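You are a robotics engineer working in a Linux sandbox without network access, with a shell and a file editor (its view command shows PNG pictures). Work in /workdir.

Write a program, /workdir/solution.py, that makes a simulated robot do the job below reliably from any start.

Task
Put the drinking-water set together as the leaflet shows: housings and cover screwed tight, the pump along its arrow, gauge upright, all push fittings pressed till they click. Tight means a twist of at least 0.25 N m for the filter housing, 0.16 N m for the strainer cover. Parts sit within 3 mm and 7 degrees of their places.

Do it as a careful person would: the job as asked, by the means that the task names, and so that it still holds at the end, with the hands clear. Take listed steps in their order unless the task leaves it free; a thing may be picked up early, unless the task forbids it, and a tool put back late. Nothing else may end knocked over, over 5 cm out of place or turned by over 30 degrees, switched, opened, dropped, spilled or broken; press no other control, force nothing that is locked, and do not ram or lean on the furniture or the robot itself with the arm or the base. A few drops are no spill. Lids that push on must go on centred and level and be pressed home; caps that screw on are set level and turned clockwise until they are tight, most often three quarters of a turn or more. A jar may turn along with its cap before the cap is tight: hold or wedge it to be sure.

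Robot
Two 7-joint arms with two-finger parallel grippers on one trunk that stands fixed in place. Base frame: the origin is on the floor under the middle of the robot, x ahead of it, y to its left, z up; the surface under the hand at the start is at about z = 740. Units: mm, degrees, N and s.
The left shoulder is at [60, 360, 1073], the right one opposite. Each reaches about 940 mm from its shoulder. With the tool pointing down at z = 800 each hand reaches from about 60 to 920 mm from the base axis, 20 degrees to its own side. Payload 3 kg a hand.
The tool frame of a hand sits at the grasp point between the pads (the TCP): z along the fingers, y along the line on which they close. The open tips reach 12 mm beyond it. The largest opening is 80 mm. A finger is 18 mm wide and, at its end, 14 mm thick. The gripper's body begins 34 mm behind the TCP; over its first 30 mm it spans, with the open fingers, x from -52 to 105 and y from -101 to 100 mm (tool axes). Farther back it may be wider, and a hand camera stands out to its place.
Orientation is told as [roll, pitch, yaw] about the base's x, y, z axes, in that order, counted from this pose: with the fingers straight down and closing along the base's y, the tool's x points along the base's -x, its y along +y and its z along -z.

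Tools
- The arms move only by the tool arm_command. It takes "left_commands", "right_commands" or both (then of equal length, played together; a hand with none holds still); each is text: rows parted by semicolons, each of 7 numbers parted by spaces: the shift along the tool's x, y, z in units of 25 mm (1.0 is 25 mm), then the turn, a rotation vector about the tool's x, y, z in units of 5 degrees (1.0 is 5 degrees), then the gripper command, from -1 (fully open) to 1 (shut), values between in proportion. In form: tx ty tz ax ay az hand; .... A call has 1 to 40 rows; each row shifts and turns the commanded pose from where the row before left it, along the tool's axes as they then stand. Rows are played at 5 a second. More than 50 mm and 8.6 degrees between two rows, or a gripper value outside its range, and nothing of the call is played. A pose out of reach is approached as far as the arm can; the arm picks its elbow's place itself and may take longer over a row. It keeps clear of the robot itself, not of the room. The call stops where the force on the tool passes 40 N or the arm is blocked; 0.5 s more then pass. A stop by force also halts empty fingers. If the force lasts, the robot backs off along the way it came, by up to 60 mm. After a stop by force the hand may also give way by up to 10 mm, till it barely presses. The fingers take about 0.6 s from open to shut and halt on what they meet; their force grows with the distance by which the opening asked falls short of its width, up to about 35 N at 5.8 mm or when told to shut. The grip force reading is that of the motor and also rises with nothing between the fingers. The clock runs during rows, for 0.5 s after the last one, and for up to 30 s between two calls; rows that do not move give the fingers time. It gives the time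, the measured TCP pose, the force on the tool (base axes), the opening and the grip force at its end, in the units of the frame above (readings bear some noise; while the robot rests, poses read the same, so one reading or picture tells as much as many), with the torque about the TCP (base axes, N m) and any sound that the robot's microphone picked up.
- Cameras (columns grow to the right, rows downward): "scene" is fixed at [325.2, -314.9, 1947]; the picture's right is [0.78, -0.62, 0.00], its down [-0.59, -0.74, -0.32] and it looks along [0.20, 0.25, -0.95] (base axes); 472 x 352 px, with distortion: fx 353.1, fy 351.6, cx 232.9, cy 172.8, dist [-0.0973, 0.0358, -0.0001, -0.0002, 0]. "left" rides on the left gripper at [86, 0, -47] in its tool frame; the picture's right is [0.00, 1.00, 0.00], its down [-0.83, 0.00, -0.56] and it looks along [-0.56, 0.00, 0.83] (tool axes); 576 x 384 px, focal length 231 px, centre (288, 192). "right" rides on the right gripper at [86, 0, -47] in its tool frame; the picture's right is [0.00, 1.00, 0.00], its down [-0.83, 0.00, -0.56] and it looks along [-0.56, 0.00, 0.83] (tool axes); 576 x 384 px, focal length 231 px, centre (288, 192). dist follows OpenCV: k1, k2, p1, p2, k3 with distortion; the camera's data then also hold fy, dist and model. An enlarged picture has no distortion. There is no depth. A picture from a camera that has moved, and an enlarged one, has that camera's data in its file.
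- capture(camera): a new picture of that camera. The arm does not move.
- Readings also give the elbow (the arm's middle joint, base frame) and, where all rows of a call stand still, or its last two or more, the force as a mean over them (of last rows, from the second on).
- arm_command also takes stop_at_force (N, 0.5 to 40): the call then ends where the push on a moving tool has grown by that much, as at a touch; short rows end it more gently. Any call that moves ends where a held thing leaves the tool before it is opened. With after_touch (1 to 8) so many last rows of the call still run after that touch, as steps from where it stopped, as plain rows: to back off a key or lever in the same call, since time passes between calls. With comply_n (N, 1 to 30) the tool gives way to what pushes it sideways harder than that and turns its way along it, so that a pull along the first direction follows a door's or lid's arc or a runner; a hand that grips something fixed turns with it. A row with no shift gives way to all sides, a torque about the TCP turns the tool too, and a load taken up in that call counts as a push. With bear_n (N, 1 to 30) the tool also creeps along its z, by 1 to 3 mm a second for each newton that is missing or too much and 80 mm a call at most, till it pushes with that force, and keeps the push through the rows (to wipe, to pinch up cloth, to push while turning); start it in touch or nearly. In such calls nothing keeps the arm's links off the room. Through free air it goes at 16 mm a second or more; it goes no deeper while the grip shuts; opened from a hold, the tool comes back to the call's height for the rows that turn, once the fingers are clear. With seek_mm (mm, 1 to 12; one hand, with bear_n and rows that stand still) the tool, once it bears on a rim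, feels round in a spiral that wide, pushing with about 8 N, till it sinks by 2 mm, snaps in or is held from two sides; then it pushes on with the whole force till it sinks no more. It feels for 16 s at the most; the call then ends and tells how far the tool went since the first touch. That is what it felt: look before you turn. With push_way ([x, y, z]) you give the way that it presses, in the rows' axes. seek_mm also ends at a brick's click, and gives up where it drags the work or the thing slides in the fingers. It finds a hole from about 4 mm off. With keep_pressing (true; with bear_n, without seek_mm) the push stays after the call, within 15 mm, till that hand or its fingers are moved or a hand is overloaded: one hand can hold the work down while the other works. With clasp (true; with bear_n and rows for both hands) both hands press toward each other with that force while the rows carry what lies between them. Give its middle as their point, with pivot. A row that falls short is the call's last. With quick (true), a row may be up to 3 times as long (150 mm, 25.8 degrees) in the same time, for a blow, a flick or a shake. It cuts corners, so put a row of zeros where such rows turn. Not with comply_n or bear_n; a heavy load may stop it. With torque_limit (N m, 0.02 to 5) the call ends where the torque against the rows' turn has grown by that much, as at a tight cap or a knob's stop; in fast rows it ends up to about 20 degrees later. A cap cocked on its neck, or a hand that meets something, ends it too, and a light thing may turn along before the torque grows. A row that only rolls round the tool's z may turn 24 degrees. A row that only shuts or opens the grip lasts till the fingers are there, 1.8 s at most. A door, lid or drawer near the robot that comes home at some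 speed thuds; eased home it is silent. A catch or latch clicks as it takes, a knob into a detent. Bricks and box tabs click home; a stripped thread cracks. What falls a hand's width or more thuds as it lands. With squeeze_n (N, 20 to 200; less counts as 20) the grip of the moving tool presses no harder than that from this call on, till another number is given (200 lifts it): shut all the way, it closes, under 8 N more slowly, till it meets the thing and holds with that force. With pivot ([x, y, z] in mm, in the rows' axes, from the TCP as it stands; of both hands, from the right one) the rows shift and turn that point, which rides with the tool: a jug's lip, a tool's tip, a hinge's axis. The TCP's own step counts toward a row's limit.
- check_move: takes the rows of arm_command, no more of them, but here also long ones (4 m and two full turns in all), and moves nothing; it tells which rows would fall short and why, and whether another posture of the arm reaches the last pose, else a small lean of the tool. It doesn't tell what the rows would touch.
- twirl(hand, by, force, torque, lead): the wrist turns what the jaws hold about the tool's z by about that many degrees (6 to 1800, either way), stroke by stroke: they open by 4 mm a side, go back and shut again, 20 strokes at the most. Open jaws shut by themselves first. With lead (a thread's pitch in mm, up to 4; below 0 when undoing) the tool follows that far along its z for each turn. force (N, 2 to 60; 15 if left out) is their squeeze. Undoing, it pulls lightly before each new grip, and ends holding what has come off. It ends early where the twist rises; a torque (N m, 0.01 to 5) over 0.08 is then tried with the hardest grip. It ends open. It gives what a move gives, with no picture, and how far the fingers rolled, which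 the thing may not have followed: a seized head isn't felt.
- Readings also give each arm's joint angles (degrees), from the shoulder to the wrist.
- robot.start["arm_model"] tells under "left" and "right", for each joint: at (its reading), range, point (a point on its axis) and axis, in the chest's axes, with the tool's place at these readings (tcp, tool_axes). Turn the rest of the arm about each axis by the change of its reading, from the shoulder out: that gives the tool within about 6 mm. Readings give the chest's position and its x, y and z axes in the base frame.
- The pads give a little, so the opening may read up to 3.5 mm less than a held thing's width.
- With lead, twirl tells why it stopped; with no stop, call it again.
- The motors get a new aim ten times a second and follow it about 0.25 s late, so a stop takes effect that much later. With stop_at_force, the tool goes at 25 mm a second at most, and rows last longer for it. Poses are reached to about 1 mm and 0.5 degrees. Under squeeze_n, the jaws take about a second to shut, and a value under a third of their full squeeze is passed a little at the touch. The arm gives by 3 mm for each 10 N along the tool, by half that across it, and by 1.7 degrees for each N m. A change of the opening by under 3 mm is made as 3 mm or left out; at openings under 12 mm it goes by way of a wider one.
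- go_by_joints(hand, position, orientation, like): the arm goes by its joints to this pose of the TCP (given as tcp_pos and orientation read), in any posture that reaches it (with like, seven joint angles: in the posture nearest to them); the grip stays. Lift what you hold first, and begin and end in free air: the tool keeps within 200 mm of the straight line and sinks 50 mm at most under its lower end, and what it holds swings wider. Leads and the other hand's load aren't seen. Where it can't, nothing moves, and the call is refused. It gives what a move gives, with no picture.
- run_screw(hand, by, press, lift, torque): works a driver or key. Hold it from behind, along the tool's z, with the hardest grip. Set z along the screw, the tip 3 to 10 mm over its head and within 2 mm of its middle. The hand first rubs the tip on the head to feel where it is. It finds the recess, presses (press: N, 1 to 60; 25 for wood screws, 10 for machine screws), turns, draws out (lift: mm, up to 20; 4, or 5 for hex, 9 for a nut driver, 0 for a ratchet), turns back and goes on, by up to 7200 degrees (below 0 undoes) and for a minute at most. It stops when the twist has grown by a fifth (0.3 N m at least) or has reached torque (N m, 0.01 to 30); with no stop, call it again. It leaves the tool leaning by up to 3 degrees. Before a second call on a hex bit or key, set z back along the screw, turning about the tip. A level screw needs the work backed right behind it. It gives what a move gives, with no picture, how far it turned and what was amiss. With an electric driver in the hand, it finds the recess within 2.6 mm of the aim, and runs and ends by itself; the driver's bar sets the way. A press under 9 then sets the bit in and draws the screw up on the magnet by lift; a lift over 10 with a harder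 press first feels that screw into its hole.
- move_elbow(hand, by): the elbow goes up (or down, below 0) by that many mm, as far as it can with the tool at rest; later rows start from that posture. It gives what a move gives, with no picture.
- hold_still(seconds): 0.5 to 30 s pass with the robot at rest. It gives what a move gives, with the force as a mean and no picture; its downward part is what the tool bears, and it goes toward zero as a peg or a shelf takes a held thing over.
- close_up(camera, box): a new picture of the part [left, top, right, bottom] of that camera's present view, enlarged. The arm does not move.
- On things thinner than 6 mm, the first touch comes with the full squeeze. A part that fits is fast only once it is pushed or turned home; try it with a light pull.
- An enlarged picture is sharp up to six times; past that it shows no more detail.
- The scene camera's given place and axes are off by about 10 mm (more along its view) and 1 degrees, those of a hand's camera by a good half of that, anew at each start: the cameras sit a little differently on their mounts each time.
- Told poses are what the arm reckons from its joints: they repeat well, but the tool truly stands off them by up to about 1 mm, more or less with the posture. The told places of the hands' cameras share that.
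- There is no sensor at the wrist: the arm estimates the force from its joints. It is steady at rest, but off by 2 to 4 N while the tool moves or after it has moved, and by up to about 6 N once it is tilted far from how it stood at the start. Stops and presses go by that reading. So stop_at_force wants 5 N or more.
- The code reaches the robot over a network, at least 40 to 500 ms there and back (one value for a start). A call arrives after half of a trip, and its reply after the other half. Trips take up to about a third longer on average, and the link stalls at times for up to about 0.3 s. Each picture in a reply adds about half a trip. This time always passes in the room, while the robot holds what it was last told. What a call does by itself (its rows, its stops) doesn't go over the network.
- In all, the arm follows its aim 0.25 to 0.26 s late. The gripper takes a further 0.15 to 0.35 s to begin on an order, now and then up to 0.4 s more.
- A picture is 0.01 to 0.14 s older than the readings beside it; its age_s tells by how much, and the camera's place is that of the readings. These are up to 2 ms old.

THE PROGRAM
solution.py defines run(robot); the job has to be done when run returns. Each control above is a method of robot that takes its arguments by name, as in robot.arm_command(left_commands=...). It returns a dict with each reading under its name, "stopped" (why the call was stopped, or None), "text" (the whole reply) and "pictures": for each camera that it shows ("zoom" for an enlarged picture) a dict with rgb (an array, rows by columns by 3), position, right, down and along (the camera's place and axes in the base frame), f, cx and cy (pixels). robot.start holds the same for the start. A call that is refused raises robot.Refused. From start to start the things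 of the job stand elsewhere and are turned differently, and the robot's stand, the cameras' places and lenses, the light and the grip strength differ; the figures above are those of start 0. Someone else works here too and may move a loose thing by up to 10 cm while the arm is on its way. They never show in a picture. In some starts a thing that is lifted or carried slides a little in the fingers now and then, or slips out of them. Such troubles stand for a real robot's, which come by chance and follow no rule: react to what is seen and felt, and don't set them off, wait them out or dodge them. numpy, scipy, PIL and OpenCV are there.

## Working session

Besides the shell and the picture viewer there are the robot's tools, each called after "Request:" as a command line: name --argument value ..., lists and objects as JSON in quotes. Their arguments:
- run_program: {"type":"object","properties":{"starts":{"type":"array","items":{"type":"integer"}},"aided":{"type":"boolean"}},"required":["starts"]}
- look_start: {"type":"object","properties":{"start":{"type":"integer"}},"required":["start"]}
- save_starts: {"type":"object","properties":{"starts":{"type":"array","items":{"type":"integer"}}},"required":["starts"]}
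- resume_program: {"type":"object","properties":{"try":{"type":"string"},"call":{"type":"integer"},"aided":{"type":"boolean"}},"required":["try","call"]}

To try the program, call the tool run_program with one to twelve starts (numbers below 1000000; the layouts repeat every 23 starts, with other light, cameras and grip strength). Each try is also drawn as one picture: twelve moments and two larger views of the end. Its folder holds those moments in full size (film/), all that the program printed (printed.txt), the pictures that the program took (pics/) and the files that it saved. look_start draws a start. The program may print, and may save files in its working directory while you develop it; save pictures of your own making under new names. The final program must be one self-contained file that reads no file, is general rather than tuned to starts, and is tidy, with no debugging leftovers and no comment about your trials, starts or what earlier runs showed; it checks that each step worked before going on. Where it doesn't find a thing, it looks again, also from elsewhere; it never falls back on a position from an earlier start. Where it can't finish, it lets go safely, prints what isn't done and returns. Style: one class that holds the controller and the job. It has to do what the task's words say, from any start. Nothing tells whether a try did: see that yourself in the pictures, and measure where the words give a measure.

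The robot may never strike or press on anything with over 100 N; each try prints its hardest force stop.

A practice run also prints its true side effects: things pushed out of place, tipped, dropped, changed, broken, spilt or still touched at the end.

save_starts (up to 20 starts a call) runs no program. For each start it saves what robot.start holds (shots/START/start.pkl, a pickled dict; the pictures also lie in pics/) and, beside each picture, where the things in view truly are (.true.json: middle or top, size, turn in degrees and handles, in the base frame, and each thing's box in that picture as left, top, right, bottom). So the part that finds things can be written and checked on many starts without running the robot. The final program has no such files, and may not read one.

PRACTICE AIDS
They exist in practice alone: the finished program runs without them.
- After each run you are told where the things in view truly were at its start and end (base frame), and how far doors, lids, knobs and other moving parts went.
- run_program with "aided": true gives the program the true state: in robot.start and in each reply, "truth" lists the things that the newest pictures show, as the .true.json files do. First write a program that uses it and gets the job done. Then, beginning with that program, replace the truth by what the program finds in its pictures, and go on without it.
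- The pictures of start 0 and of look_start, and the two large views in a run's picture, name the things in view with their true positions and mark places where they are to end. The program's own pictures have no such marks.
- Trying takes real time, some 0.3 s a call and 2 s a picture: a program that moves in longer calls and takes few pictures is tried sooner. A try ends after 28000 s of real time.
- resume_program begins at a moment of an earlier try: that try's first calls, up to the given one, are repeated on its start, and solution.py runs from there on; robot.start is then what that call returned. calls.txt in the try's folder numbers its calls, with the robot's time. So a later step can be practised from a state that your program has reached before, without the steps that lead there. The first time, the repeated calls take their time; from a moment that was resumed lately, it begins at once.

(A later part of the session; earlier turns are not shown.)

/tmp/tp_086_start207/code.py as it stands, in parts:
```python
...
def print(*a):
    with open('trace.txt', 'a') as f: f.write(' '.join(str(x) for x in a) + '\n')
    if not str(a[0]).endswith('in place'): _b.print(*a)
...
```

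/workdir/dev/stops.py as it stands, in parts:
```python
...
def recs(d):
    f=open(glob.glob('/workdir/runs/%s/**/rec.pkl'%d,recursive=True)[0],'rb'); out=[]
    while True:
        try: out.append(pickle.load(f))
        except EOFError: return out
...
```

Request:
run_program --starts '[196,197,198,199,200,201,202,203,204,205,206,207]'

```text
start 196: the program ran to its end; ended at 539 s after 267 calls; force stops 0; side effects: wf housing0 is still touched; picture: runs/086_start196/film.png
truly, at the start (base frame, mm): seal ring middle [638.0, 411.0, 750.0], turned -99.0 degrees; white cartridge middle [595.0, 205.0, 775.0], turned -51.0 degrees; seal ring middle [727.0, 397.0, 750.0], turned -99.0 degrees; black cartridge middle [469.0, 139.0, 775.0], turned 102.0 degrees; seal ring middle [816.0, 383.0, 750.0], turned -99.0 degrees; orange cartridge middle [454.0, 13.0, 775.0], turned -32.0 degrees; strainer mesh middle [656.0, 301.0, 757.0], turned 11.0 degrees; filter housing middle [827.0, -300.0, 792.0], turned -85.0 degrees; filter housing middle [817.0, -200.0, 768.0], turned 43.0 degrees; filter housing middle [816.0, 48.0, 768.0], turned 98.0 degrees; strainer cover middle [509.0, -63.0, 760.0], turned 140.0 degrees; water pump middle [800.0, -468.0, 765.0], turned 175.0 degrees; link pipe middle [461.0, -162.0, 748.0], turned 19.0 degrees; blue hose tail middle [659.0, -440.0, 749.0], turned -172.0 degrees; link pipe middle [709.0, -351.0, 748.0], turned 166.0 degrees; green hose tail middle [703.0, -284.0, 749.0], turned -79.0 degrees
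truly, at the end (base frame, mm): seal ring middle [711.0, -138.0, 766.0], turned 71.0 degrees; white cartridge middle [712.0, 37.0, 819.0], turned -61.0 degrees; seal ring middle [711.0, 37.0, 766.0], turned -165.0 degrees; black cartridge middle [713.0, -50.0, 819.0], turned -9.0 degrees; seal ring middle [712.0, -51.0, 766.0], turned -154.0 degrees; orange cartridge middle [712.0, -138.0, 819.0], turned -153.0 degrees; strainer mesh middle [656.0, 301.0, 757.0], turned 11.0 degrees; filter housing middle [712.0, 38.0, 821.0], turned -82.0 degrees; filter housing middle [817.0, -200.0, 768.0], turned 43.0 degrees; filter housing middle [538.0, 321.0, 768.0], turned 180.0 degrees; strainer cover middle [509.0, -63.0, 760.0], turned 140.0 degrees; water pump middle [800.0, -468.0, 765.0], turned 175.0 degrees; link pipe middle [461.0, -162.0, 748.0], turned 19.0 degrees; blue hose tail middle [659.0, -440.0, 749.0], turned -172.0 degrees; link pipe middle [709.0, -351.0, 748.0], turned 166.0 degrees; green hose tail middle [703.0, -284.0, 749.0], turned -79.0 degrees
seal ring: in place
seal ring: in place
seal ring: in place
white cartridge: in place
black cartridge: in place
orange cartridge: in place
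stopped: the arm was stopped: stopped in row 4 (right hand): the force on the tool changed by as much as was asked; the commanded pose now lies on the row's line, as far along as the tool got
the hand stays where it is: the arm was stopped: stopped in row 4 (right hand): the force on the tool changed by as much as was asked; the commanded pose now lies on the row's line, as far along as the tool got
not done: filter housing, filter housing, filter housing, strainer mesh, strainer cover, pump, link pipe, link pipe, blue hose tail, green hose tail, gauge

start 197: the program ran to its end; ended at 1448 s after 793 calls; force stops 0; side effects: none; picture: runs/086_start197/film.png
truly, at the start (base frame, mm): seal ring middle [550.0, 354.0, 750.0], turned -63.0 degrees; white cartridge middle [471.0, 88.0, 775.0], turned 98.0 degrees; seal ring middle [631.0, 394.0, 750.0], turned -63.0 degrees; black cartridge middle [824.0, 182.0, 775.0], turned -93.0 degrees; seal ring middle [711.0, 435.0, 750.0], turned -63.0 degrees; orange cartridge middle [493.0, 25.0, 775.0], turned 75.0 degrees; strainer mesh middle [534.0, 138.0, 757.0], turned -95.0 degrees; filter housing middle [766.0, -485.0, 768.0], turned -91.0 degrees; filter housing middle [826.0, -334.0, 768.0], turned -95.0 degrees; filter housing middle [670.0, 251.0, 768.0], turned 101.0 degrees; strainer cover middle [397.0, 81.0, 760.0], turned 141.0 degrees; water pump middle [811.0, -70.0, 765.0], turned -130.0 degrees; link pipe middle [424.0, -491.0, 748.0], turned -4.0 degrees; blue hose tail middle [424.0, -32.0, 749.0], turned -130.0 degrees; link pipe middle [707.0, -296.0, 748.0], turned 9.0 degrees; green hose tail middle [397.0, -342.0, 749.0], turned -13.0 degrees
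truly, at the end (base frame, mm): seal ring middle [712.0, 38.0, 766.0], turned 143.0 degrees; white cartridge middle [712.0, 37.0, 819.0], turned 141.0 degrees; seal ring middle [712.0, -51.0, 766.0], turned 95.0 degrees; black cartridge middle [713.0, -50.0, 819.0], turned -101.0 degrees; seal ring middle [713.0, -139.0, 766.0], turned 54.0 degrees; orange cartridge middle [712.0, -139.0, 819.0], turned -45.0 degrees; strainer mesh middle [626.0, 87.0, 795.0], turned -79.0 degrees; filter housing middle [712.0, -50.0, 821.0], turned -56.0 degrees; filter housing middle [712.0, -138.0, 821.0], turned -82.0 degrees; filter housing middle [712.0, 38.0, 821.0], turned 74.0 degrees; strainer cover middle [625.0, 87.0, 792.0], turned 90.0 degrees; water pump middle [625.0, -50.0, 789.0], turned -90.0 degrees; link pipe middle [625.0, 5.0, 820.0], turned 90.0 degrees; blue hose tail middle [712.0, 102.0, 794.0], turned -15.0 degrees; link pipe middle [625.0, -106.0, 820.0], turned 90.0 degrees; green hose tail middle [712.0, -202.0, 794.0], turned -163.0 degrees
seal ring: in place
seal ring: in place
seal ring: in place
white cartridge: in place
black cartridge: in place
orange cartridge: in place
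filter housing: in place
filter housing: in place
filter housing: in place
strainer mesh: in place
strainer cover: in place
pump: in place
link pipe: in place
link pipe: in place
blue hose tail: in place
green hose tail: in place
gauge: in place
the set is together

start 198: the program ran to its end; ended at 1466 s after 834 calls; force stops 0; side effects: none; picture: runs/086_start198/film.png
truly, at the start (base frame, mm): seal ring middle [501.0, 312.0, 750.0], turned -71.0 degrees; white cartridge middle [872.0, 300.0, 775.0], turned 76.0 degrees; seal ring middle [586.0, 342.0, 750.0], turned -71.0 degrees; black cartridge middle [824.0, 54.0, 775.0], turned -50.0 degrees; seal ring middle [671.0, 372.0, 750.0], turned -71.0 degrees; orange cartridge middle [564.0, 202.0, 775.0], turned -70.0 degrees; strainer mesh middle [683.0, 191.0, 757.0], turned -42.0 degrees; filter housing middle [834.0, -464.0, 768.0], turned -54.0 degrees; filter housing middle [698.0, -404.0, 768.0], turned 92.0 degrees; filter housing middle [845.0, 423.0, 768.0], turned -109.0 degrees; strainer cover middle [496.0, -3.0, 760.0], turned -150.0 degrees; water pump middle [955.0, -329.0, 765.0], turned -95.0 degrees; link pipe middle [455.0, -96.0, 748.0], turned 170.0 degrees; blue hose tail middle [660.0, -272.0, 749.0], turned 75.0 degrees; link pipe middle [760.0, -285.0, 748.0], turned -33.0 degrees; green hose tail middle [471.0, -485.0, 749.0], turned 79.0 degrees
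truly, at the end (base frame, mm): seal ring middle [712.0, -50.0, 766.0], turned -158.0 degrees; white cartridge middle [713.0, 38.0, 819.0], turned 115.0 degrees; seal ring middle [711.0, 37.0, 766.0], turned -160.0 degrees; black cartridge middle [713.0, -50.0, 819.0], turned -27.0 degrees; seal ring middle [713.0, -138.0, 766.0], turned 68.0 degrees; orange cartridge middle [713.0, -138.0, 819.0], turned 134.0 degrees; strainer mesh middle [625.0, 88.0, 795.0], turned -57.0 degrees; filter housing middle [712.0, 38.0, 821.0], turned -137.0 degrees; filter housing middle [712.0, -50.0, 821.0], turned -61.0 degrees; filter housing middle [712.0, -138.0, 821.0], turned -70.0 degrees; strainer cover middle [625.0, 87.0, 792.0], turned 89.0 degrees; water pump middle [625.0, -50.0, 789.0], turned -90.0 degrees; link pipe middle [625.0, 5.0, 820.0], turned 90.0 degrees; blue hose tail middle [712.0, 102.0, 794.0], turned -141.0 degrees; link pipe middle [625.0, -106.0, 820.0], turned 90.0 degrees; green hose tail middle [712.0, -202.0, 794.0], turned -165.0 degrees
seal ring: in place
seal ring: in place
seal ring: in place
white cartridge: in place
black cartridge: in place
orange cartridge: in place
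filter housing: in place
filter housing: in place
filter housing: in place
strainer mesh: in place
strainer cover: in place
pump: in place
link pipe: in place
link pipe: in place
blue hose tail: in place
green hose tail: in place
gauge: in place
the set is together

start 199: the program ran to its end; ended at 1734 s after 872 calls; force stops 0; side effects: none; picture: runs/086_start199/film.png
truly, at the start (base frame, mm): seal ring middle [597.0, 455.0, 750.0], turned -77.0 degrees; white cartridge middle [846.0, 254.0, 775.0], turned 23.0 degrees; seal ring middle [685.0, 475.0, 750.0], turned -77.0 degrees; black cartridge middle [473.0, 545.0, 775.0], turned -147.0 degrees; seal ring middle [773.0, 494.0, 750.0], turned -77.0 degrees; orange cartridge middle [639.0, 369.0, 775.0], turned -151.0 degrees; strainer mesh middle [848.0, 435.0, 757.0], turned -8.0 degrees; filter housing middle [517.0, -71.0, 768.0], turned -156.0 degrees; filter housing middle [837.0, -5.0, 768.0], turned -95.0 degrees; filter housing middle [881.0, 363.0, 768.0], turned -135.0 degrees; strainer cover middle [714.0, 314.0, 760.0], turned -26.0 degrees; water pump middle [665.0, -455.0, 765.0], turned -130.0 degrees; link pipe middle [814.0, -380.0, 748.0], turned -107.0 degrees; blue hose tail middle [819.0, -119.0, 749.0], turned -25.0 degrees; link pipe middle [728.0, -166.0, 749.0], turned 170.0 degrees; green hose tail middle [424.0, -111.0, 749.0], turned 74.0 degrees
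truly, at the end (base frame, mm): seal ring middle [761.0, 50.0, 766.0], turned -33.0 degrees; white cartridge middle [763.0, 138.0, 819.0], turned 49.0 degrees; seal ring middle [761.0, -38.0, 766.0], turned 56.0 degrees; black cartridge middle [763.0, 50.0, 819.0], turned 48.0 degrees; seal ring middle [761.0, 139.0, 766.0], turned -146.0 degrees; orange cartridge middle [763.0, -38.0, 819.0], turned 59.0 degrees; strainer mesh middle [675.0, 186.0, 795.0], turned 73.0 degrees; filter housing middle [762.0, 50.0, 821.0], turned -137.0 degrees; filter housing middle [762.0, 138.0, 821.0], turned 28.0 degrees; filter housing middle [762.0, -38.0, 821.0], turned -98.0 degrees; strainer cover middle [675.0, 187.0, 792.0], turned 90.0 degrees; water pump middle [675.0, 50.0, 789.0], turned -90.0 degrees; link pipe middle [675.0, 105.0, 820.0], turned 90.0 degrees; blue hose tail middle [762.0, 202.0, 794.0], turned 10.0 degrees; link pipe middle [675.0, -6.0, 820.0], turned 90.0 degrees; green hose tail middle [762.0, -102.0, 794.0], turned -154.0 degrees
seal ring: in place
seal ring: in place
seal ring: in place
white cartridge: in place
black cartridge: in place
orange cartridge: in place
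filter housing: in place
filter housing: in place
filter housing: in place
strainer mesh: in place
strainer cover: in place
pump: in place
link pipe: in place
the link pipe sits badly in the fingers
looking for the link pipe
link pipe: in place
looking for the blue hose tail
blue hose tail: in place
green hose tail: in place
gauge: in place
the set is together

start 200: the program ran to its end; ended at 1581 s after 872 calls; force stops 0; side effects: none; picture: runs/086_start200/film.png
truly, at the start (base frame, mm): seal ring middle [565.0, 355.0, 750.0], turned -90.0 degrees; white cartridge middle [541.0, 425.0, 775.0], turned -101.0 degrees; seal ring middle [655.0, 355.0, 750.0], turned -90.0 degrees; black cartridge middle [443.0, -27.0, 775.0], turned 78.0 degrees; seal ring middle [745.0, 355.0, 750.0], turned -90.0 degrees; orange cartridge middle [618.0, 190.0, 775.0], turned 137.0 degrees; strainer mesh middle [824.0, 418.0, 757.0], turned -65.0 degrees; filter housing middle [798.0, -320.0, 768.0], turned -67.0 degrees; filter housing middle [924.0, -421.0, 768.0], turned 76.0 degrees; filter housing middle [815.0, 272.0, 768.0], turned -19.0 degrees; strainer cover middle [489.0, 170.0, 760.0], turned -82.0 degrees; water pump middle [407.0, -158.0, 765.0], turned -90.0 degrees; link pipe middle [409.0, -374.0, 748.0], turned 103.0 degrees; blue hose tail middle [536.0, -2.0, 749.0], turned -170.0 degrees; link pipe middle [686.0, -395.0, 748.0], turned -18.0 degrees; green hose tail middle [508.0, -292.0, 749.0], turned 25.0 degrees
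truly, at the end (base frame, mm): seal ring middle [712.0, -50.0, 766.0], turned 117.0 degrees; white cartridge middle [712.0, 38.0, 819.0], turned -147.0 degrees; seal ring middle [713.0, -138.0, 766.0], turned 58.0 degrees; black cartridge middle [712.0, -51.0, 819.0], turned -22.0 degrees; seal ring middle [712.0, 37.0, 766.0], turned -153.0 degrees; orange cartridge middle [713.0, -138.0, 819.0], turned -6.0 degrees; filter housing middle [712.0, -50.0, 821.0], turned -61.0 degrees; filter housing middle [712.0, -138.0, 821.0], turned -94.0 degrees; filter housing middle [712.0, 38.0, 821.0], turned 73.0 degrees; strainer cover middle [625.0, 87.0, 792.0], turned 91.0 degrees; water pump middle [625.0, -50.0, 789.0], turned -90.0 degrees; link pipe middle [625.0, 5.0, 820.0], turned 90.0 degrees; blue hose tail middle [712.0, 102.0, 794.0], turned 25.0 degrees; link pipe middle [625.0, -106.0, 820.0], turned 90.0 degrees; green hose tail middle [712.0, -202.0, 794.0], turned 150.0 degrees; pressure gauge middle [625.0, -190.0, 790.0], turned -89.0 degrees
seal ring: in place
seal ring: in place
seal ring: in place
white cartridge: in place
black cartridge: in place
orange cartridge: in place
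filter housing: in place
filter housing: in place
filter housing: in place
strainer mesh: in place
strainer cover: in place
pump: in place
link pipe: in place
link pipe: in place
blue hose tail: in place
green hose tail: in place
gauge: in place
the set is together

start 201: the program ran to its end; ended at 1609 s after 798 calls; force stops 0; side effects: none; picture: runs/086_start201/film.png
truly, at the start (base frame, mm): seal ring middle [557.0, 268.0, 750.0], turned -95.0 degrees; white cartridge middle [462.0, 19.0, 775.0], turned -175.0 degrees; seal ring middle [646.0, 260.0, 750.0], turned -95.0 degrees; black cartridge middle [469.0, 232.0, 775.0], turned 10.0 degrees; seal ring middle [736.0, 252.0, 750.0], turned -95.0 degrees; orange cartridge middle [532.0, -146.0, 775.0], turned -179.0 degrees; strainer mesh middle [403.0, 42.0, 757.0], turned -111.0 degrees; filter housing middle [958.0, -408.0, 768.0], turned -21.0 degrees; filter housing middle [800.0, -633.0, 768.0], turned -39.0 degrees; filter housing middle [590.0, 147.0, 768.0], turned -168.0 degrees; strainer cover middle [736.0, 369.0, 760.0], turned -149.0 degrees; water pump middle [760.0, -426.0, 765.0], turned 169.0 degrees; link pipe middle [461.0, -364.0, 748.0], turned 170.0 degrees; blue hose tail middle [469.0, -486.0, 749.0], turned -91.0 degrees; link pipe middle [685.0, -562.0, 748.0], turned 139.0 degrees; green hose tail middle [455.0, -148.0, 749.0], turned -59.0 degrees
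truly, at the end (base frame, mm): seal ring middle [712.0, -238.0, 766.0], turned 176.0 degrees; white cartridge middle [712.0, -63.0, 819.0], turned 91.0 degrees; seal ring middle [712.0, -151.0, 766.0], turned 69.0 degrees; black cartridge middle [713.0, -150.0, 819.0], turned -161.0 degrees; seal ring middle [711.0, -62.0, 766.0], turned -160.0 degrees; orange cartridge middle [712.0, -237.0, 819.0], turned 149.0 degrees; strainer mesh middle [626.0, -13.0, 795.0], turned -111.0 degrees; filter housing middle [712.0, -238.0, 821.0], turned -91.0 degrees; filter housing middle [712.0, -150.0, 821.0], turned -62.0 degrees; filter housing middle [712.0, -62.0, 821.0], turned 89.0 degrees; strainer cover middle [625.0, -13.0, 792.0], turned 76.0 degrees; water pump middle [625.0, -150.0, 789.0], turned -90.0 degrees; link pipe middle [625.0, -95.0, 820.0], turned 90.0 degrees; blue hose tail middle [712.0, 2.0, 794.0], turned 2.0 degrees; link pipe middle [625.0, -206.0, 820.0], turned 90.0 degrees; green hose tail middle [712.0, -302.0, 794.0], turned -158.0 degrees
seal ring: in place
seal ring: in place
seal ring: in place
white cartridge: in place
black cartridge: in place
orange cartridge: in place
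filter housing: in place
filter housing: in place
filter housing: in place
strainer mesh: in place
strainer cover: in place
pump: in place
link pipe: in place
link pipe: in place
blue hose tail: in place
green hose tail: in place
gauge: in place
the set is together

start 202: the program ran to its end; ended at 1585 s after 899 calls; force stops 0; side effects: none; picture: runs/086_start202/film.png
truly, at the start (base frame, mm): seal ring middle [529.0, 300.0, 750.0], turned -103.0 degrees; white cartridge middle [720.0, 431.0, 775.0], turned 85.0 degrees; seal ring middle [617.0, 279.0, 750.0], turned -103.0 degrees; black cartridge middle [367.0, 158.0, 775.0], turned -157.0 degrees; seal ring middle [704.0, 258.0, 750.0], turned -103.0 degrees; orange cartridge middle [932.0, 355.0, 775.0], turned 107.0 degrees; strainer mesh middle [503.0, 99.0, 757.0], turned -11.0 degrees; filter housing middle [540.0, -202.0, 768.0], turned -94.0 degrees; filter housing middle [866.0, -531.0, 768.0], turned -39.0 degrees; filter housing middle [802.0, 18.0, 768.0], turned -91.0 degrees; strainer cover middle [803.0, 236.0, 760.0], turned -12.0 degrees; water pump middle [748.0, -441.0, 765.0], turned -119.0 degrees; link pipe middle [351.0, -381.0, 748.0], turned 137.0 degrees; blue hose tail middle [788.0, -276.0, 749.0], turned -86.0 degrees; link pipe middle [654.0, -572.0, 748.0], turned -18.0 degrees; green hose tail middle [466.0, -349.0, 749.0], turned 76.0 degrees
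truly, at the end (base frame, mm): seal ring middle [712.0, -50.0, 766.0], turned -169.0 degrees; white cartridge middle [712.0, 38.0, 819.0], turned 56.0 degrees; seal ring middle [713.0, -138.0, 766.0], turned 60.0 degrees; black cartridge middle [713.0, -50.0, 819.0], turned 97.0 degrees; seal ring middle [711.0, 38.0, 766.0], turned -163.0 degrees; orange cartridge middle [712.0, -138.0, 819.0], turned 98.0 degrees; strainer mesh middle [625.0, 87.0, 795.0], turned -3.0 degrees; filter housing middle [712.0, -138.0, 821.0], turned -137.0 degrees; filter housing middle [712.0, 38.0, 821.0], turned -138.0 degrees; filter housing middle [712.0, -50.0, 821.0], turned -107.0 degrees; strainer cover middle [625.0, 87.0, 792.0], turned 68.0 degrees; water pump middle [625.0, -50.0, 789.0], turned -90.0 degrees; link pipe middle [625.0, 5.0, 820.0], turned 90.0 degrees; blue hose tail middle [712.0, 102.0, 794.0], turned -15.0 degrees; link pipe middle [625.0, -106.0, 820.0], turned 90.0 degrees; green hose tail middle [712.0, -202.0, 794.0], turned -158.0 degrees
seal ring: in place
seal ring: in place
seal ring: in place
white cartridge: in place
black cartridge: in place
orange cartridge: in place
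filter housing: in place
the arm was stopped: stopped in row 6 (left hand): the held thing left the tool; the commanded pose is now the measured one
looking for the filter housing
the arm was stopped: stopped in row 5 (left hand): the held thing left the tool; the commanded pose is now the measured one
looking for the filter housing
filter housing: in place
filter housing: in place
strainer mesh: in place
the arm was stopped: stopped in row 4 (left hand): the held thing left the tool; the commanded pose is now the measured one
looking for the strainer cover
strainer cover: in place
looking for the pump
pump: in place
link pipe: in place
link pipe: in place
blue hose tail: in place
green hose tail: in place
gauge: in place
the set is together

start 203: the program ran to its end; ended at 1885 s after 1021 calls; force stops 0; side effects: none; picture: runs/086_start203/film.png
truly, at the start (base frame, mm): seal ring middle [575.0, 188.0, 750.0], turned -94.0 degrees; white cartridge middle [778.0, -179.0, 775.0], turned 65.0 degrees; seal ring middle [665.0, 182.0, 750.0], turned -94.0 degrees; black cartridge middle [479.0, 207.0, 775.0], turned 172.0 degrees; seal ring middle [755.0, 177.0, 750.0], turned -94.0 degrees; orange cartridge middle [481.0, -149.0, 775.0], turned 53.0 degrees; strainer mesh middle [734.0, 76.0, 757.0], turned 101.0 degrees; filter housing middle [784.0, -432.0, 768.0], turned 156.0 degrees; filter housing middle [740.0, -671.0, 768.0], turned -73.0 degrees; filter housing middle [434.0, -30.0, 768.0], turned 173.0 degrees; strainer cover middle [709.0, 12.0, 760.0], turned 123.0 degrees; water pump middle [695.0, -552.0, 765.0], turned -85.0 degrees; link pipe middle [471.0, -371.0, 748.0], turned 149.0 degrees; blue hose tail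 middle [652.0, -442.0, 752.0], turned -77.0 degrees; link pipe middle [443.0, -586.0, 748.0], turned 75.0 degrees; green hose tail middle [808.0, -373.0, 749.0], turned -13.0 degrees
truly, at the end (base frame, mm): seal ring middle [712.0, -338.0, 766.0], turned 120.0 degrees; white cartridge middle [712.0, -162.0, 819.0], turned 85.0 degrees; seal ring middle [713.0, -162.0, 766.0], turned -134.0 degrees; black cartridge middle [712.0, -249.0, 819.0], turned 103.0 degrees; seal ring middle [712.0, -251.0, 766.0], turned -122.0 degrees; orange cartridge middle [712.0, -338.0, 819.0], turned 61.0 degrees; strainer mesh middle [624.0, -113.0, 795.0], turned -3.0 degrees; filter housing middle [712.0, -250.0, 821.0], turned -60.0 degrees; filter housing middle [712.0, -338.0, 821.0], turned -88.0 degrees; filter housing middle [712.0, -162.0, 821.0], turned -62.0 degrees; strainer cover middle [625.0, -113.0, 792.0], turned 99.0 degrees; water pump middle [625.0, -250.0, 789.0], turned -90.0 degrees; link pipe middle [625.0, -306.0, 820.0], turned 90.0 degrees; blue hose tail middle [712.0, -98.0, 794.0], turned 82.0 degrees; link pipe middle [625.0, -195.0, 820.0], turned 90.0 degrees; green hose tail middle [712.0, -402.0, 794.0], turned 107.0 degrees
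looking for the blue hose tail
seal ring: in place
seal ring: in place
seal ring: in place
white cartridge: in place
black cartridge: in place
orange cartridge: in place
filter housing: in place
filter housing: in place
filter housing: in place
strainer mesh: in place
the arm was stopped: stopped in row 4 (right hand): the held thing left the tool; the commanded pose is now the measured one
looking for the strainer cover
the strainer cover has slipped out
looking for the strainer cover
looking for the strainer cover
strainer cover: in place
the arm was stopped: stopped in row 4 (right hand): the held thing left the tool; the commanded pose is now the measured one
looking for the pump
pump: in place
link pipe: in place
link pipe: in place
blue hose tail: in place
looking for the green hose tail
green hose tail: in place
gauge: in place
the set is together

start 204: the program ran to its end; ended at 1416 s after 774 calls; force stops 1, the hardest at 48 N; side effects: none; picture: runs/086_start204/film.png
truly, at the start (base frame, mm): seal ring middle [598.0, 443.0, 750.0], turned -99.0 degrees; white cartridge middle [840.0, 259.0, 775.0], turned -34.0 degrees; seal ring middle [687.0, 430.0, 750.0], turned -99.0 degrees; black cartridge middle [530.0, 292.0, 775.0], turned 115.0 degrees; seal ring middle [776.0, 417.0, 750.0], turned -99.0 degrees; orange cartridge middle [854.0, 123.0, 775.0], turned -101.0 degrees; strainer mesh middle [404.0, 347.0, 757.0], turned -16.0 degrees; filter housing middle [446.0, -282.0, 768.0], turned 140.0 degrees; filter housing middle [812.0, -47.0, 768.0], turned -118.0 degrees; filter housing middle [644.0, 548.0, 768.0], turned 179.0 degrees; strainer cover middle [472.0, 218.0, 760.0], turned 164.0 degrees; water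 pump middle [744.0, -243.0, 765.0], turned 8.0 degrees; link pipe middle [437.0, -55.0, 748.0], turned -5.0 degrees; blue hose tail middle [656.0, -224.0, 749.0], turned -90.0 degrees; link pipe middle [884.0, -401.0, 748.0], turned 149.0 degrees; green hose tail middle [487.0, -126.0, 749.0], turned -177.0 degrees
truly, at the end (base frame, mm): seal ring middle [712.0, 0.0, 766.0], turned -57.0 degrees; white cartridge middle [712.0, 88.0, 819.0], turned 3.0 degrees; seal ring middle [711.0, 88.0, 766.0], turned 162.0 degrees; black cartridge middle [713.0, 0.0, 819.0], turned -1.0 degrees; seal ring middle [712.0, -88.0, 766.0], turned -164.0 degrees; orange cartridge middle [713.0, -88.0, 819.0], turned -96.0 degrees; strainer mesh middle [625.0, 138.0, 795.0], turned -61.0 degrees; filter housing middle [712.0, -88.0, 821.0], turned -77.0 degrees; filter housing middle [712.0, 88.0, 822.0], turned -170.0 degrees; filter housing middle [712.0, 0.0, 821.0], turned -147.0 degrees; strainer cover middle [625.0, 137.0, 792.0], turned 90.0 degrees; water pump middle [625.0, 0.0, 789.0], turned -90.0 degrees; link pipe middle [625.0, 55.0, 820.0], turned 90.0 degrees; blue hose tail middle [712.0, 152.0, 794.0], turned 17.0 degrees; link pipe middle [625.0, -55.0, 820.0], turned 90.0 degrees; green hose tail middle [712.0, -152.0, 794.0], turned -164.0 degrees
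seal ring: in place
seal ring: in place
seal ring: in place
white cartridge: in place
black cartridge: in place
orange cartridge: in place
filter housing: in place
filter housing: in place
filter housing: in place
strainer mesh: in place
strainer cover: in place
pump: in place
link pipe: in place
link pipe: in place
blue hose tail: in place
green hose tail: in place
gauge: in place
the set is together

start 205: the program ran to its end; ended at 1771 s after 959 calls; force stops 1, the hardest at 50 N; side effects: none; picture: runs/086_start205/film.png
truly, at the start (base frame, mm): seal ring middle [566.0, 323.0, 750.0], turned -94.0 degrees; white cartridge middle [467.0, 44.0, 775.0], turned 52.0 degrees; seal ring middle [656.0, 316.0, 750.0], turned -94.0 degrees; black cartridge middle [796.0, 79.0, 775.0], turned 82.0 degrees; seal ring middle [746.0, 309.0, 750.0], turned -94.0 degrees; orange cartridge middle [797.0, 190.0, 775.0], turned 73.0 degrees; strainer mesh middle [589.0, 165.0, 757.0], turned -54.0 degrees; filter housing middle [839.0, -347.0, 768.0], turned -78.0 degrees; filter housing middle [659.0, -557.0, 768.0], turned -21.0 degrees; filter housing middle [896.0, 262.0, 768.0], turned -141.0 degrees; strainer cover middle [787.0, -33.0, 760.0], turned 11.0 degrees; water pump middle [732.0, -343.0, 765.0], turned -137.0 degrees; link pipe middle [465.0, -116.0, 748.0], turned 9.0 degrees; blue hose tail middle [553.0, -83.0, 749.0], turned -32.0 degrees; link pipe middle [381.0, -192.0, 748.0], turned -148.0 degrees; green hose tail middle [746.0, -462.0, 749.0], turned 159.0 degrees
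truly, at the end (base frame, mm): seal ring middle [712.0, -137.0, 766.0], turned 71.0 degrees; white cartridge middle [712.0, 38.0, 819.0], turned 43.0 degrees; seal ring middle [712.0, -50.0, 766.0], turned -157.0 degrees; black cartridge middle [713.0, -50.0, 819.0], turned 103.0 degrees; seal ring middle [712.0, 37.0, 766.0], turned -161.0 degrees; orange cartridge middle [713.0, -138.0, 819.0], turned 10.0 degrees; strainer mesh middle [625.0, 87.0, 795.0], turned -54.0 degrees; filter housing middle [712.0, -50.0, 821.0], turned -88.0 degrees; filter housing middle [712.0, 38.0, 821.0], turned -138.0 degrees; filter housing middle [712.0, -138.0, 821.0], turned -39.0 degrees; strainer cover middle [625.0, 87.0, 792.0], turned -54.0 degrees; water pump middle [625.0, -50.0, 789.0], turned -90.0 degrees; link pipe middle [625.0, -105.0, 820.0], turned 90.0 degrees; blue hose tail middle [712.0, 102.0, 794.0], turned -56.0 degrees; link pipe middle [625.0, 5.0, 820.0], turned 90.0 degrees; green hose tail middle [712.0, -202.0, 794.0], turned -180.0 degrees
seal ring: in place
seal ring: in place
seal ring: in place
white cartridge: in place
black cartridge: in place
orange cartridge: in place
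filter housing: in place
the arm was stopped: stopped in row 5 (right hand): the held thing left the tool; the commanded pose is now the measured one
looking for the filter housing
filter housing: in place
the arm was stopped: stopped in row 5 (left hand): the held thing left the tool; the commanded pose is now the measured one
looking for the filter housing
filter housing: in place
strainer mesh: in place
the arm was stopped: stopped in row 4 (left hand): the held thing left the tool; the commanded pose is now the measured one
looking for the strainer cover
strainer cover: in place
pump: in place
link pipe: in place
looking for the link pipe
link pipe: in place
looking for the blue hose tail
blue hose tail: in place
green hose tail: in place
gauge: in place
the set is together

start 206: the program ran to its end; ended at 1550 s after 839 calls; force stops 0; side effects: none; picture: runs/086_start206/film.png
truly, at the start (base frame, mm): seal ring middle [569.0, 282.0, 750.0], turned -99.0 degrees; white cartridge middle [591.0, 69.0, 775.0], turned -102.0 degrees; seal ring middle [658.0, 268.0, 750.0], turned -99.0 degrees; black cartridge middle [657.0, 352.0, 775.0], turned 21.0 degrees; seal ring middle [747.0, 254.0, 750.0], turned -99.0 degrees; orange cartridge middle [535.0, -104.0, 775.0], turned -86.0 degrees; strainer mesh middle [581.0, -25.0, 757.0], turned 2.0 degrees; filter housing middle [773.0, -496.0, 768.0], turned -104.0 degrees; filter housing middle [953.0, -495.0, 768.0], turned 12.0 degrees; filter housing middle [920.0, 216.0, 768.0], turned -176.0 degrees; strainer cover middle [875.0, -72.0, 760.0], turned 7.0 degrees; water pump middle [833.0, -392.0, 765.0], turned 37.0 degrees; link pipe middle [854.0, -225.0, 748.0], turned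 -64.0 degrees; blue hose tail middle [416.0, -404.0, 749.0], turned 67.0 degrees; link pipe middle [617.0, -313.0, 748.0], turned -78.0 degrees; green hose tail middle [491.0, -454.0, 749.0], turned -144.0 degrees
truly, at the end (base frame, mm): seal ring middle [763.0, -239.0, 766.0], turned -132.0 degrees; white cartridge middle [762.0, -62.0, 819.0], turned 117.0 degrees; seal ring middle [763.0, -151.0, 766.0], turned 58.0 degrees; black cartridge middle [763.0, -150.0, 819.0], turned -145.0 degrees; seal ring middle [761.0, -62.0, 766.0], turned 70.0 degrees; orange cartridge middle [762.0, -238.0, 819.0], turned -110.0 degrees; strainer mesh middle [676.0, -13.0, 795.0], turned 8.0 degrees; filter housing middle [762.0, -150.0, 821.0], turned -121.0 degrees; filter housing middle [762.0, -62.0, 821.0], turned -121.0 degrees; filter housing middle [762.0, -238.0, 821.0], turned -80.0 degrees; strainer cover middle [675.0, -13.0, 792.0], turned 98.0 degrees; water pump middle [675.0, -150.0, 789.0], turned -90.0 degrees; link pipe middle [675.0, -95.0, 820.0], turned 90.0 degrees; blue hose tail middle [762.0, 2.0, 794.0], turned 3.0 degrees; link pipe middle [675.0, -206.0, 820.0], turned 90.0 degrees; green hose tail middle [762.0, -302.0, 794.0], turned -175.0 degrees
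seal ring: in place
seal ring: in place
seal ring: in place
white cartridge: in place
black cartridge: in place
orange cartridge: in place
filter housing: in place
filter housing: in place
filter housing: in place
strainer mesh: in place
strainer cover: in place
pump: in place
link pipe: in place
link pipe: in place
blue hose tail: in place
green hose tail: in place
gauge: in place
the set is together

start 207: the program ran to its end; ended at 836 s after 378 calls; force stops 0; side effects: none; picture: runs/086_start207/film.png
truly, at the start (base frame, mm): seal ring middle [522.0, 329.0, 750.0], turned -96.0 degrees; white cartridge middle [604.0, 225.0, 775.0], turned -85.0 degrees; seal ring middle [612.0, 319.0, 750.0], turned -96.0 degrees; black cartridge middle [384.0, 249.0, 775.0], turned -12.0 degrees; seal ring middle [701.0, 309.0, 750.0], turned -96.0 degrees; orange cartridge middle [819.0, 322.0, 775.0], turned -74.0 degrees; strainer mesh middle [583.0, 463.0, 757.0], turned 6.0 degrees; filter housing middle [918.0, -346.0, 768.0], turned 166.0 degrees; filter housing middle [815.0, -208.0, 768.0], turned -89.0 degrees; filter housing middle [466.0, 149.0, 768.0], turned 35.0 degrees; strainer cover middle [528.0, -16.0, 760.0], turned -29.0 degrees; water pump middle [715.0, -421.0, 765.0], turned -146.0 degrees; link pipe middle [449.0, -337.0, 748.0], turned -78.0 degrees; blue hose tail middle [456.0, -80.0, 749.0], turned 45.0 degrees; link pipe middle [890.0, -476.0, 748.0], turned 110.0 degrees; green hose tail middle [817.0, -488.0, 749.0], turned 60.0 degrees
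truly, at the end (base frame, mm): seal ring middle [712.0, 37.0, 766.0], turned -161.0 degrees; white cartridge middle [712.0, 37.0, 819.0], turned -76.0 degrees; seal ring middle [713.0, -50.0, 766.0], turned 122.0 degrees; black cartridge middle [713.0, -50.0, 819.0], turned -158.0 degrees; seal ring middle [711.0, -138.0, 766.0], turned 71.0 degrees; orange cartridge middle [712.0, -138.0, 819.0], turned -147.0 degrees; strainer mesh middle [583.0, 463.0, 757.0], turned 6.0 degrees; filter housing middle [1034.0, -361.0, 768.0], turned 54.0 degrees; filter housing middle [712.0, -50.0, 821.0], turned -61.0 degrees; filter housing middle [712.0, 38.0, 821.0], turned 74.0 degrees; strainer cover middle [528.0, -16.0, 760.0], turned -29.0 degrees; water pump middle [715.0, -421.0, 765.0], turned -146.0 degrees; link pipe middle [449.0, -337.0, 748.0], turned -78.0 degrees; blue hose tail middle [456.0, -80.0, 749.0], turned 45.0 degrees; link pipe middle [890.0, -476.0, 748.0], turned 110.0 degrees; green hose tail middle [817.0, -488.0, 749.0], turned 60.0 degrees
seal ring: in place
seal ring: in place
seal ring: in place
white cartridge: in place
black cartridge: in place
orange cartridge: in place
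filter housing: in place
filter housing: in place
looking for the filter housing
looking for the filter housing
looking for the filter housing
stopped: there is no way to fetch the filter housing
not done: filter housing, strainer mesh, strainer cover, pump, link pipe, link pipe, blue hose tail, green hose tail, gauge
```

```bash
cd /workdir; cat dev/tall.sh; export OMP_NUM_THREADS=1 OPENBLAS_NUM_THREADS=1; (for n in 196 207; do echo 086_start$n; done | xargs -P2 -n1 python3 dev/tplay.py) | tail -8; grep -v "fit pic" /tmp/tp_086_start196/trace.txt | tail -42 | cut -c1-220
```

```text
#!/bin/bash
# tall.sh RUN : traced replays of all starts of a run
export OMP_NUM_THREADS=1; cd /workdir; ls runs | grep "^$1" | xargs -P 2 -I{} sh -c 'python3 dev/tplay.py {} > /dev/null 2>&1; cp /tmp/tp_{}/trace.txt runs/{}/replay.txt'
not done: filter housing, filter housing, filter housing, strainer mesh, strainer cover, pump, link pipe, link pipe, blue hose tail, green hose tail, gauge
cpu 55 calls 267
looking for the filter housing
looking for the filter housing
looking for the filter housing
stopped: there is no way to fetch the filter housing
not done: filter housing, strainer mesh, strainer cover, pump, link pipe, link pipe, blue hose tail, green hose tail, gauge
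cpu 186 calls 378
> mount t=277 c=149 4 black cartridge
  > bring t=277 c=149 black cartridge left 15h>15h mode 3 cost 0.5 last True from [468.6 139.5 740.3] ax[ -0.  -0. 100.] yaw21 to [711.9 -50.  784.7] ax[  0.  -0. 100.] yaw30
      . arm_command {'squeeze_n': 20} c=158 t=291.7 tcp [469.2 139.2 795.3] F [2.5 0.5 0.1] w 33.5 heard None rolled None STOP None
    < take True [469.1 138.9 740. ] ax[ -0.   0. 100.] yaw20 w 33.5
    < lower True off [ 0.1  0.1 -1.5] F [-2.  -3.2  2.6]
  < bring True
  < fasten True [-0.9 -0.5 -1.2]
< mount True
black cartridge: in place
> mount t=310 c=169 5 orange cartridge
  > bring t=310 c=169 orange cartridge left 15h>15h mode 3 cost 0.8 last True from [454.   12.8 740.4] ax[ -0.  -0. 100.] yaw31 to [ 711.8 -138.   784.7] ax[  0.  -0. 100.] yaw-15
      . arm_command {'squeeze_n': 20} c=181 t=327.9 tcp [453.1  12.2 796. ] F [ 2.1 -0.7  0.1] w 33.3 heard None rolled None STOP None
    < take True [453.6  11.9 740.1] ax[ -0.   0. 100.] yaw31 w 33.3
    < lower True off [-0.  -0.  -1.7] F [ 1.3 -0.8  0.9]
  < bring True
  < fasten True [-0.9 -0.2 -0.9]
< mount True
orange cartridge: in place
> mount t=346 c=192 6 filter housing
  > bring t=346 c=192 filter housing right 0>0 mode 25 cost 1.4 last True from [ 825.8 -299.7  741.4] ax[  0.   1. 100.] yaw-6 to [711.9  38.  778.8] ax[  0.  -0. 100.] yaw75
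      . arm_command {'squeeze_n': 200} c=206 t=372.0 tcp [ 826.7 -299.2  828.6] F [ 0.  -1.   1.2] w 54.7 heard None rolled None STOP None
    < take True [ 826.2 -300.   741. ] ax[  0.   1. 100.] yaw-6 w 54.7
      . arm_command {'stop_at_force': 7} c=219 t=393.2 tcp [712.1  38.5 866.9] F [ 0.5 -0.2  2.1] w 54.5 heard None rolled None STOP the force on the tool changed by as much as was 
    < lower True off [ 0.4 -0.2  0.9] F [ 0.5 -0.2  2.1]
  < bring True
    > screw t=399 c=223 
      . twirl {'by': 200.0, 'force': 15, 'torque': 0.5, 'lead': 3.0} c=234 t=423.4 tcp [711.1  38.2 865.1] F [-0.4 -0.2  0.4] w 70.0 heard None rolled 200.0 STOP None
      . twirl {'by': 200.0, 'force': 15, 'torque': 0.5, 'lead': 3.0} c=240 t=439.8 tcp [711.5  38.2 863.1] F [ 0.7 -0.5  2.8] w 70.2 heard None rolled 200.0 STOP None
      . twirl {'by': 200.0, 'force': 15, 'torque': 0.5, 'lead': 3.0} c=244 t=454.0 tcp [711.7  38.2 861.2] F [ 0.9 -0.4  1.9] w 70.7 heard None rolled 200.0 STOP None
      . twirl {'by': 200.0, 'force': 15, 'torque': 0.5, 'lead': 3.0} c=247 t=467.1 tcp [711.5  38.1 859.8] F [0.2 1.1 2.2] w 70.9 heard None rolled 200.0 STOP None
      . twirl {'by': 200.0, 'force': 15, 'torque': 0.5, 'lead': 3.0} c=253 t=483.6 tcp [711.5  38.  857.6] F [ 0.5 -0.7  1.5] w 70.6 heard None rolled 200.0 STOP None
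      . twirl {'by': 200.0, 'force': 15, 'torque': 0.5, 'lead': 3.0} c=259 t=511.2 tcp [694.6  41.8 859.6] F [-0.7  6.   0.3] w 69.8 heard None rolled 200.0 STOP None
      > rock_loose t=511 c=259 
      < rock_loose False
      . arm_command {'stop_at_force': 20} c=264 t=534.0 tcp [695.7  42.3 864.4] F [ 2.3  6.1 -3.3] w 67.9 heard None rolled None STOP the force on the tool changed by as much as was 
      . arm_command {'stop_at_force': 20} c=265 t=535.6 tcp [695.5  42.5 864.4] F [ 4.2  6.9 -2.4] w 67.9 heard None rolled None STOP the force on the tool changed by as much as was 
stopped: the arm was stopped: stopped in row 4 (right hand): the force on the tool changed by as much as was asked; the commanded pose now lies on the row's line, as far along as the tool got
. arm_command {'stop_at_force': 20} c=266 t=537.4 tcp [695.5  42.4 864.5] F [ 4.5  7.  -3.3] w 68.0 heard None rolled None STOP the force on the tool changed by as much as was 
. arm_command {'stop_at_force': 20} c=267 t=539.0 tcp [695.5  42.4 864.5] F [ 4.   5.7 -4.7] w 68.0 heard None rolled None STOP the force on the tool changed by as much as was 
the hand stays where it is: the arm was stopped: stopped in row 4 (right hand): the force on the tool changed by as much as was asked; the commanded pose now lies on the row's line, as far along as the tool got
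not done: filter housing, filter housing, filter housing, strainer mesh, strainer cover, pump, link pipe, link pipe, blue hose tail, green hose tail, gauge
cpu 55 calls 267
```

```bash
cd /workdir && cat dev/stops.py | head -20; python3 - <<'E'
import sys; sys.path.insert(0,'/workdir/dev')
from stops import recs
R=recs('086_start196')
for i in range(253,268):
    n,k,r=R[i]
    print(i,n,{a:(b if not a.endswith('commands') else '%d rows: '%len(b.split(';'))+b.split(';')[0]) for a,b in k.items()})
    print('    t',r['time'],r['right_tcp_pos'],r['right_orientation'],'F',r['right_force'],'T',r['right_ft_torque'],'w',r['right_grip_width'],r['right_finger_force'],r.get('heard'),r['stopped'], r['right_joint angles'])
print(R[259][2]['text']); print(R[253][2]['text'])
E
ls runs/086_start196/pics | tail -24 | tr '\n' ' '
```

```text
import pickle,sys,glob,numpy as np
def recs(d):
    f=open(glob.glob('/workdir/runs/%s/**/rec.pkl'%d,recursive=True)[0],'rb'); out=[]
    while True:
        try: out.append(pickle.load(f))
        except EOFError: return out
if __name__=='__main__':
  for d in sys.argv[1:]:
    R=recs(d)
    for i,(n,k,r) in enumerate(R[1:],1):
        if isinstance(r,dict) and 'passed its limit' in str(r.get('stopped')):
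            for j in range(i-3,i+3):
                n,k,r=R[j]
                if not isinstance(r,dict): continue
                h=k.get('hand') or k.get('camera') or ('left' if 'left_commands' in k else 'right')
                print(d,j,n,{a:(b if not isinstance(b,str) else (b[:60],b.count(';')+1)) for a,b in k.items() if a not in('like',)},r.get(h+'_tcp_pos'),r.get(h+'_force'),r.get(h+'_grip_width'),str(r.get('stopped'))[:150])
253 twirl {'hand': 'right', 'by': 200.0, 'force': 15, 'torque': 0.5, 'lead': 3.0}
    t 483.6 [711.5, 38.0, 857.6] [0.1, 0.3, -20.4] F [0.5, -0.7, 1.5] T [0.17, -0.2, 0.0] w 70.6 0.1 None None [33.8, 54.1, -3.7, 66.9, 3.9, 59.2, 50.1]
254 arm_command {'right_commands': '10 rows: 0.0000 0.0000 0.0000 0.0000 0.0000 -4.0000 -0.7650'}
    t 486.5 [711.9, 38.4, 857.7] [-0.3, 0.0, -179.7] F [-0.5, -2.0, 1.6] T [0.24, -0.21, -0.07] w 70.6 0.1 None None [13.2, 58.2, 29.1, 66.1, -27.6, 62.1, -137.1]
255 arm_command {'right_commands': '1 rows: 0.0092 0.0168 -0.0117 -0.0598 -0.0075 0.0764 -0.7650'}
    t 487.5 [712.2, 38.3, 858.6] [0.1, -0.3, 179.3] F [0.0, -0.2, 1.2] T [0.11, -0.11, -0.05] w 70.6 0.1 None None [13.5, 58.4, 28.9, 65.4, -27.4, 62.9, -136.3]
256 arm_command {'right_commands': '1 rows: -0.0025 0.0128 0.0244 0.0198 0.0524 -0.1236 -0.7650'}
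    t 488.5 [711.7, 38.1, 857.2] [-0.3, 0.0, 179.8] F [-0.9, 0.6, 1.8] T [-0.04, -0.21, 0.0] w 70.6 0.1 None None [13.2, 58.1, 29.0, 66.3, -27.5, 62.0, -136.6]
257 arm_command {'right_commands': '1 rows: 0.0173 0.0046 -0.0317 -0.0598 -0.0077 -0.0236 -0.7650'}
    t 489.5 [712.7, 37.2, 857.8] [0.1, 0.0, -179.9] F [0.0, -0.1, -0.3] T [0.1, -0.14, -0.02] w 70.6 0.0 None None [13.4, 58.2, 28.9, 65.8, -27.7, 62.5, -136.9]
258 arm_command {'right_commands': '1 rows: -0.0227 -0.0312 -0.0077 0.0202 -0.0077 0.0364 -0.7650'}
    t 490.6 [711.7, 38.4, 858.1] [0.1, 0.1, -179.9] F [-0.3, 0.0, 0.5] T [-0.06, -0.22, 0.01] w 70.6 0.2 None None [13.4, 58.1, 28.9, 65.9, -27.7, 62.4, -136.8]
259 twirl {'hand': 'right', 'by': 200.0, 'force': 15, 'torque': 0.5, 'lead': 3.0}
    t 511.2 [694.6, 41.8, 859.6] [0.1, 0.1, -41.2] F [-0.7, 6.0, 0.3] T [-0.03, -0.15, 0.12] w 69.8 1.9 None None [37.4, 51.0, -7.3, 72.7, 6.9, 56.7, 70.2]
260 arm_command {'right_commands': '2 rows: 0.0000 0.0000 0.0000 0.0000 0.0000 0.0000 -0.6750'}
    t 512.5 [695.4, 42.3, 859.3] [0.3, 0.1, -40.9] F [2.5, 8.4, -0.9] T [-0.01, -0.17, 0.12] w 68.0 4.4 None None [37.3, 51.0, -7.2, 72.6, 6.9, 56.6, 69.9]
261 arm_command {'right_commands': '18 rows: -0.0000 -0.0000 -0.0000 -0.0000 -0.2000 -0.0000 -0.6750'}
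    t 516.9 [695.2, 42.3, 860.0] [0.4, 0.0, -40.9] F [4.1, 8.2, 0.5] T [0.04, -0.17, 0.12] w 68.0 5.1 None None [37.3, 50.9, -7.2, 72.8, 6.8, 56.3, 69.9]
262 arm_command {'right_commands': '28 rows: -0.0000 -0.0000 -0.0000 -0.0000 -0.2000 -0.0000 -0.6750'}
    t 523.4 [695.6, 42.2, 861.1] [0.4, -0.4, -41.3] F [4.9, 6.2, -0.4] T [0.18, -0.12, 0.09] w 68.0 4.2 None None [37.5, 50.8, -7.3, 72.8, 6.6, 56.3, 70.6]
263 arm_command {'right_commands': '40 rows: -0.0000 -0.0000 -0.0000 -0.0000 -0.2000 -0.0000 -0.6750'}
    t 532.2 [696.2, 42.0, 861.8] [0.5, -0.3, -41.1] F [5.0, 4.4, 2.3] T [0.25, -0.12, 0.06] w 67.9 3.7 None None [37.3, 50.8, -7.1, 72.8, 6.5, 56.3, 70.3]
264 arm_command {'right_commands': '14 rows: -0.0008 0.0014 -0.1571 0.0000 0.0000 0.0000 -0.6750', 'stop_at_force': 20}
    t 534.0 [695.7, 42.3, 864.4] [-0.2, 0.2, -41.0] F [2.3, 6.1, -3.3] T [0.02, -0.27, -0.01] w 67.9 3.5 None stopped in row 5 (right hand): the force on the tool changed by as much as was asked; the commanded pose now lies on the row's line, as far along as the tool got [37.1, 51.0, -7.0, 71.7, 6.5, 57.9, 70.2]
265 arm_command {'right_commands': '14 rows: -0.0011 -0.0002 -0.1497 -0.0100 -0.0071 0.0014 -0.6750', 'stop_at_force': 20}
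    t 535.6 [695.5, 42.5, 864.4] [-0.2, 0.1, -41.4] F [4.2, 6.9, -2.4] T [-0.02, 0.02, 0.08] w 67.9 3.9 None stopped in row 4 (right hand): the force on the tool changed by as much as was asked; the commanded pose now lies on the row's line, as far along as the tool got [37.2, 51.0, -7.1, 71.8, 6.5, 57.8, 70.6]
266 arm_command {'right_commands': '7 rows: 0.0002 -0.0005 -0.1429 0.0000 0.0000 0.0000 -0.6750', 'stop_at_force': 20}
    t 537.4 [695.5, 42.4, 864.5] [-0.3, 0.3, -41.2] F [4.5, 7.0, -3.3] T [0.03, 0.01, -0.01] w 68.0 4.4 None stopped in row 5 (right hand): the force on the tool changed by as much as was asked; the commanded pose now lies on the row's line, as far along as the tool got [37.1, 51.0, -6.9, 71.6, 6.6, 58.1, 70.4]
267 arm_command {'right_commands': '7 rows: 0.0011 -0.0003 -0.1423 -0.0029 -0.0057 0.0057 -0.6750', 'stop_at_force': 20}
    t 539.0 [695.5, 42.4, 864.5] [-0.3, 0.2, -41.2] F [4.0, 5.7, -4.7] T [0.17, -0.09, 0.02] w 68.0 4.3 None stopped in row 4 (right hand): the force on the tool changed by as much as was asked; the commanded pose now lies on the row's line, as far along as the tool got [37.1, 51.0, -7.0, 71.7, 6.5, 58.0, 70.4]
time: 511.2
left_tcp_pos: [379.9, 520.4, 1080.3]
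left_orientation: [0.0, 0.1, -0.2]
left_force: [-0.5, 0.8, 0.3]
left_mean force: [-0.48, 0.86, 0.33]
left_ft_torque: [-0.27, -0.22, 0.05]
left_grip_width: 44.3
left_finger_force: 0.0
left_joint angles: [-25.2, -34.7, -1.3, 150.4, -0.8, 64.3, -26.0]
left_elbow: [-42.1, 314.1, 1380.2]
right_tcp_pos: [694.6, 41.8, 859.6]
right_orientation: [0.1, 0.1, -41.2]
right_force: [-0.7, 6.0, 0.3]
right_mean force: [-0.12, 12.54, -1.3]
right_ft_torque: [-0.03, -0.15, 0.12]
right_grip_width: 69.8
right_finger_force: 1.9
right_joint angles: [37.4, 51.0, -7.3, 72.7, 6.9, 56.7, 70.2]
right_elbow: [301.9, -188.0, 1207.9]
chest position: [0.1, 0.2, 1073.0]
chest axes: [[1.0, 0.0, 0.0], [0.0, 1.0, -0.0001], [0.0, 0.0001, 1.0]]
fingers rolled: 200.0
strokes: 4
time: 483.6
left_tcp_pos: [379.9, 520.2, 1080.4]
left_orientation: [0.0, 0.1, -0.2]
left_force: [0.5, -0.6, -1.8]
left_mean force: [0.51, -0.52, -1.8]
left_ft_torque: [0.03, -0.08, 0.14]
left_grip_width: 44.3
left_finger_force: 0.2
left_joint angles: [-25.2, -34.7, -1.3, 150.4, -0.8, 64.3, -26.1]
left_elbow: [-42.1, 314.1, 1380.2]
right_tcp_pos: [711.5, 38.0, 857.6]
right_orientation: [0.1, 0.3, -20.4]
right_force: [0.5, -0.7, 1.5]
right_mean force: [0.14, -0.98, 1.38]
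right_ft_torque: [0.17, -0.2, 0.0]
right_grip_width: 70.6
right_finger_force: 0.1
right_joint angles: [33.8, 54.1, -3.7, 66.9, 3.9, 59.2, 50.1]
right_elbow: [316.0, -195.2, 1190.9]
chest position: [0.1, 0.1, 1073.0]
chest axes: [[1.0, 0.0, 0.0], [0.0, 1.0, 0.0], [0.0, 0.0, 1.0]]
fingers rolled: 200.0
strokes: 2
157_zoom.json 157_zoom.png 170_zoom.json 170_zoom.png 177_zoom.json 177_zoom.png 180_zoom.json 180_zoom.png 192_zoom.json 192_zoom.png 199_zoom.json 199_zoom.png 202_zoom.json 202_zoom.png 217_zoom.json 217_zoom.png 224_zoom.json 224_zoom.png 229_zoom.json 229_zoom.png 244_zoom.json 244_zoom.png 263_zoom.json 263_zoom.png 
```

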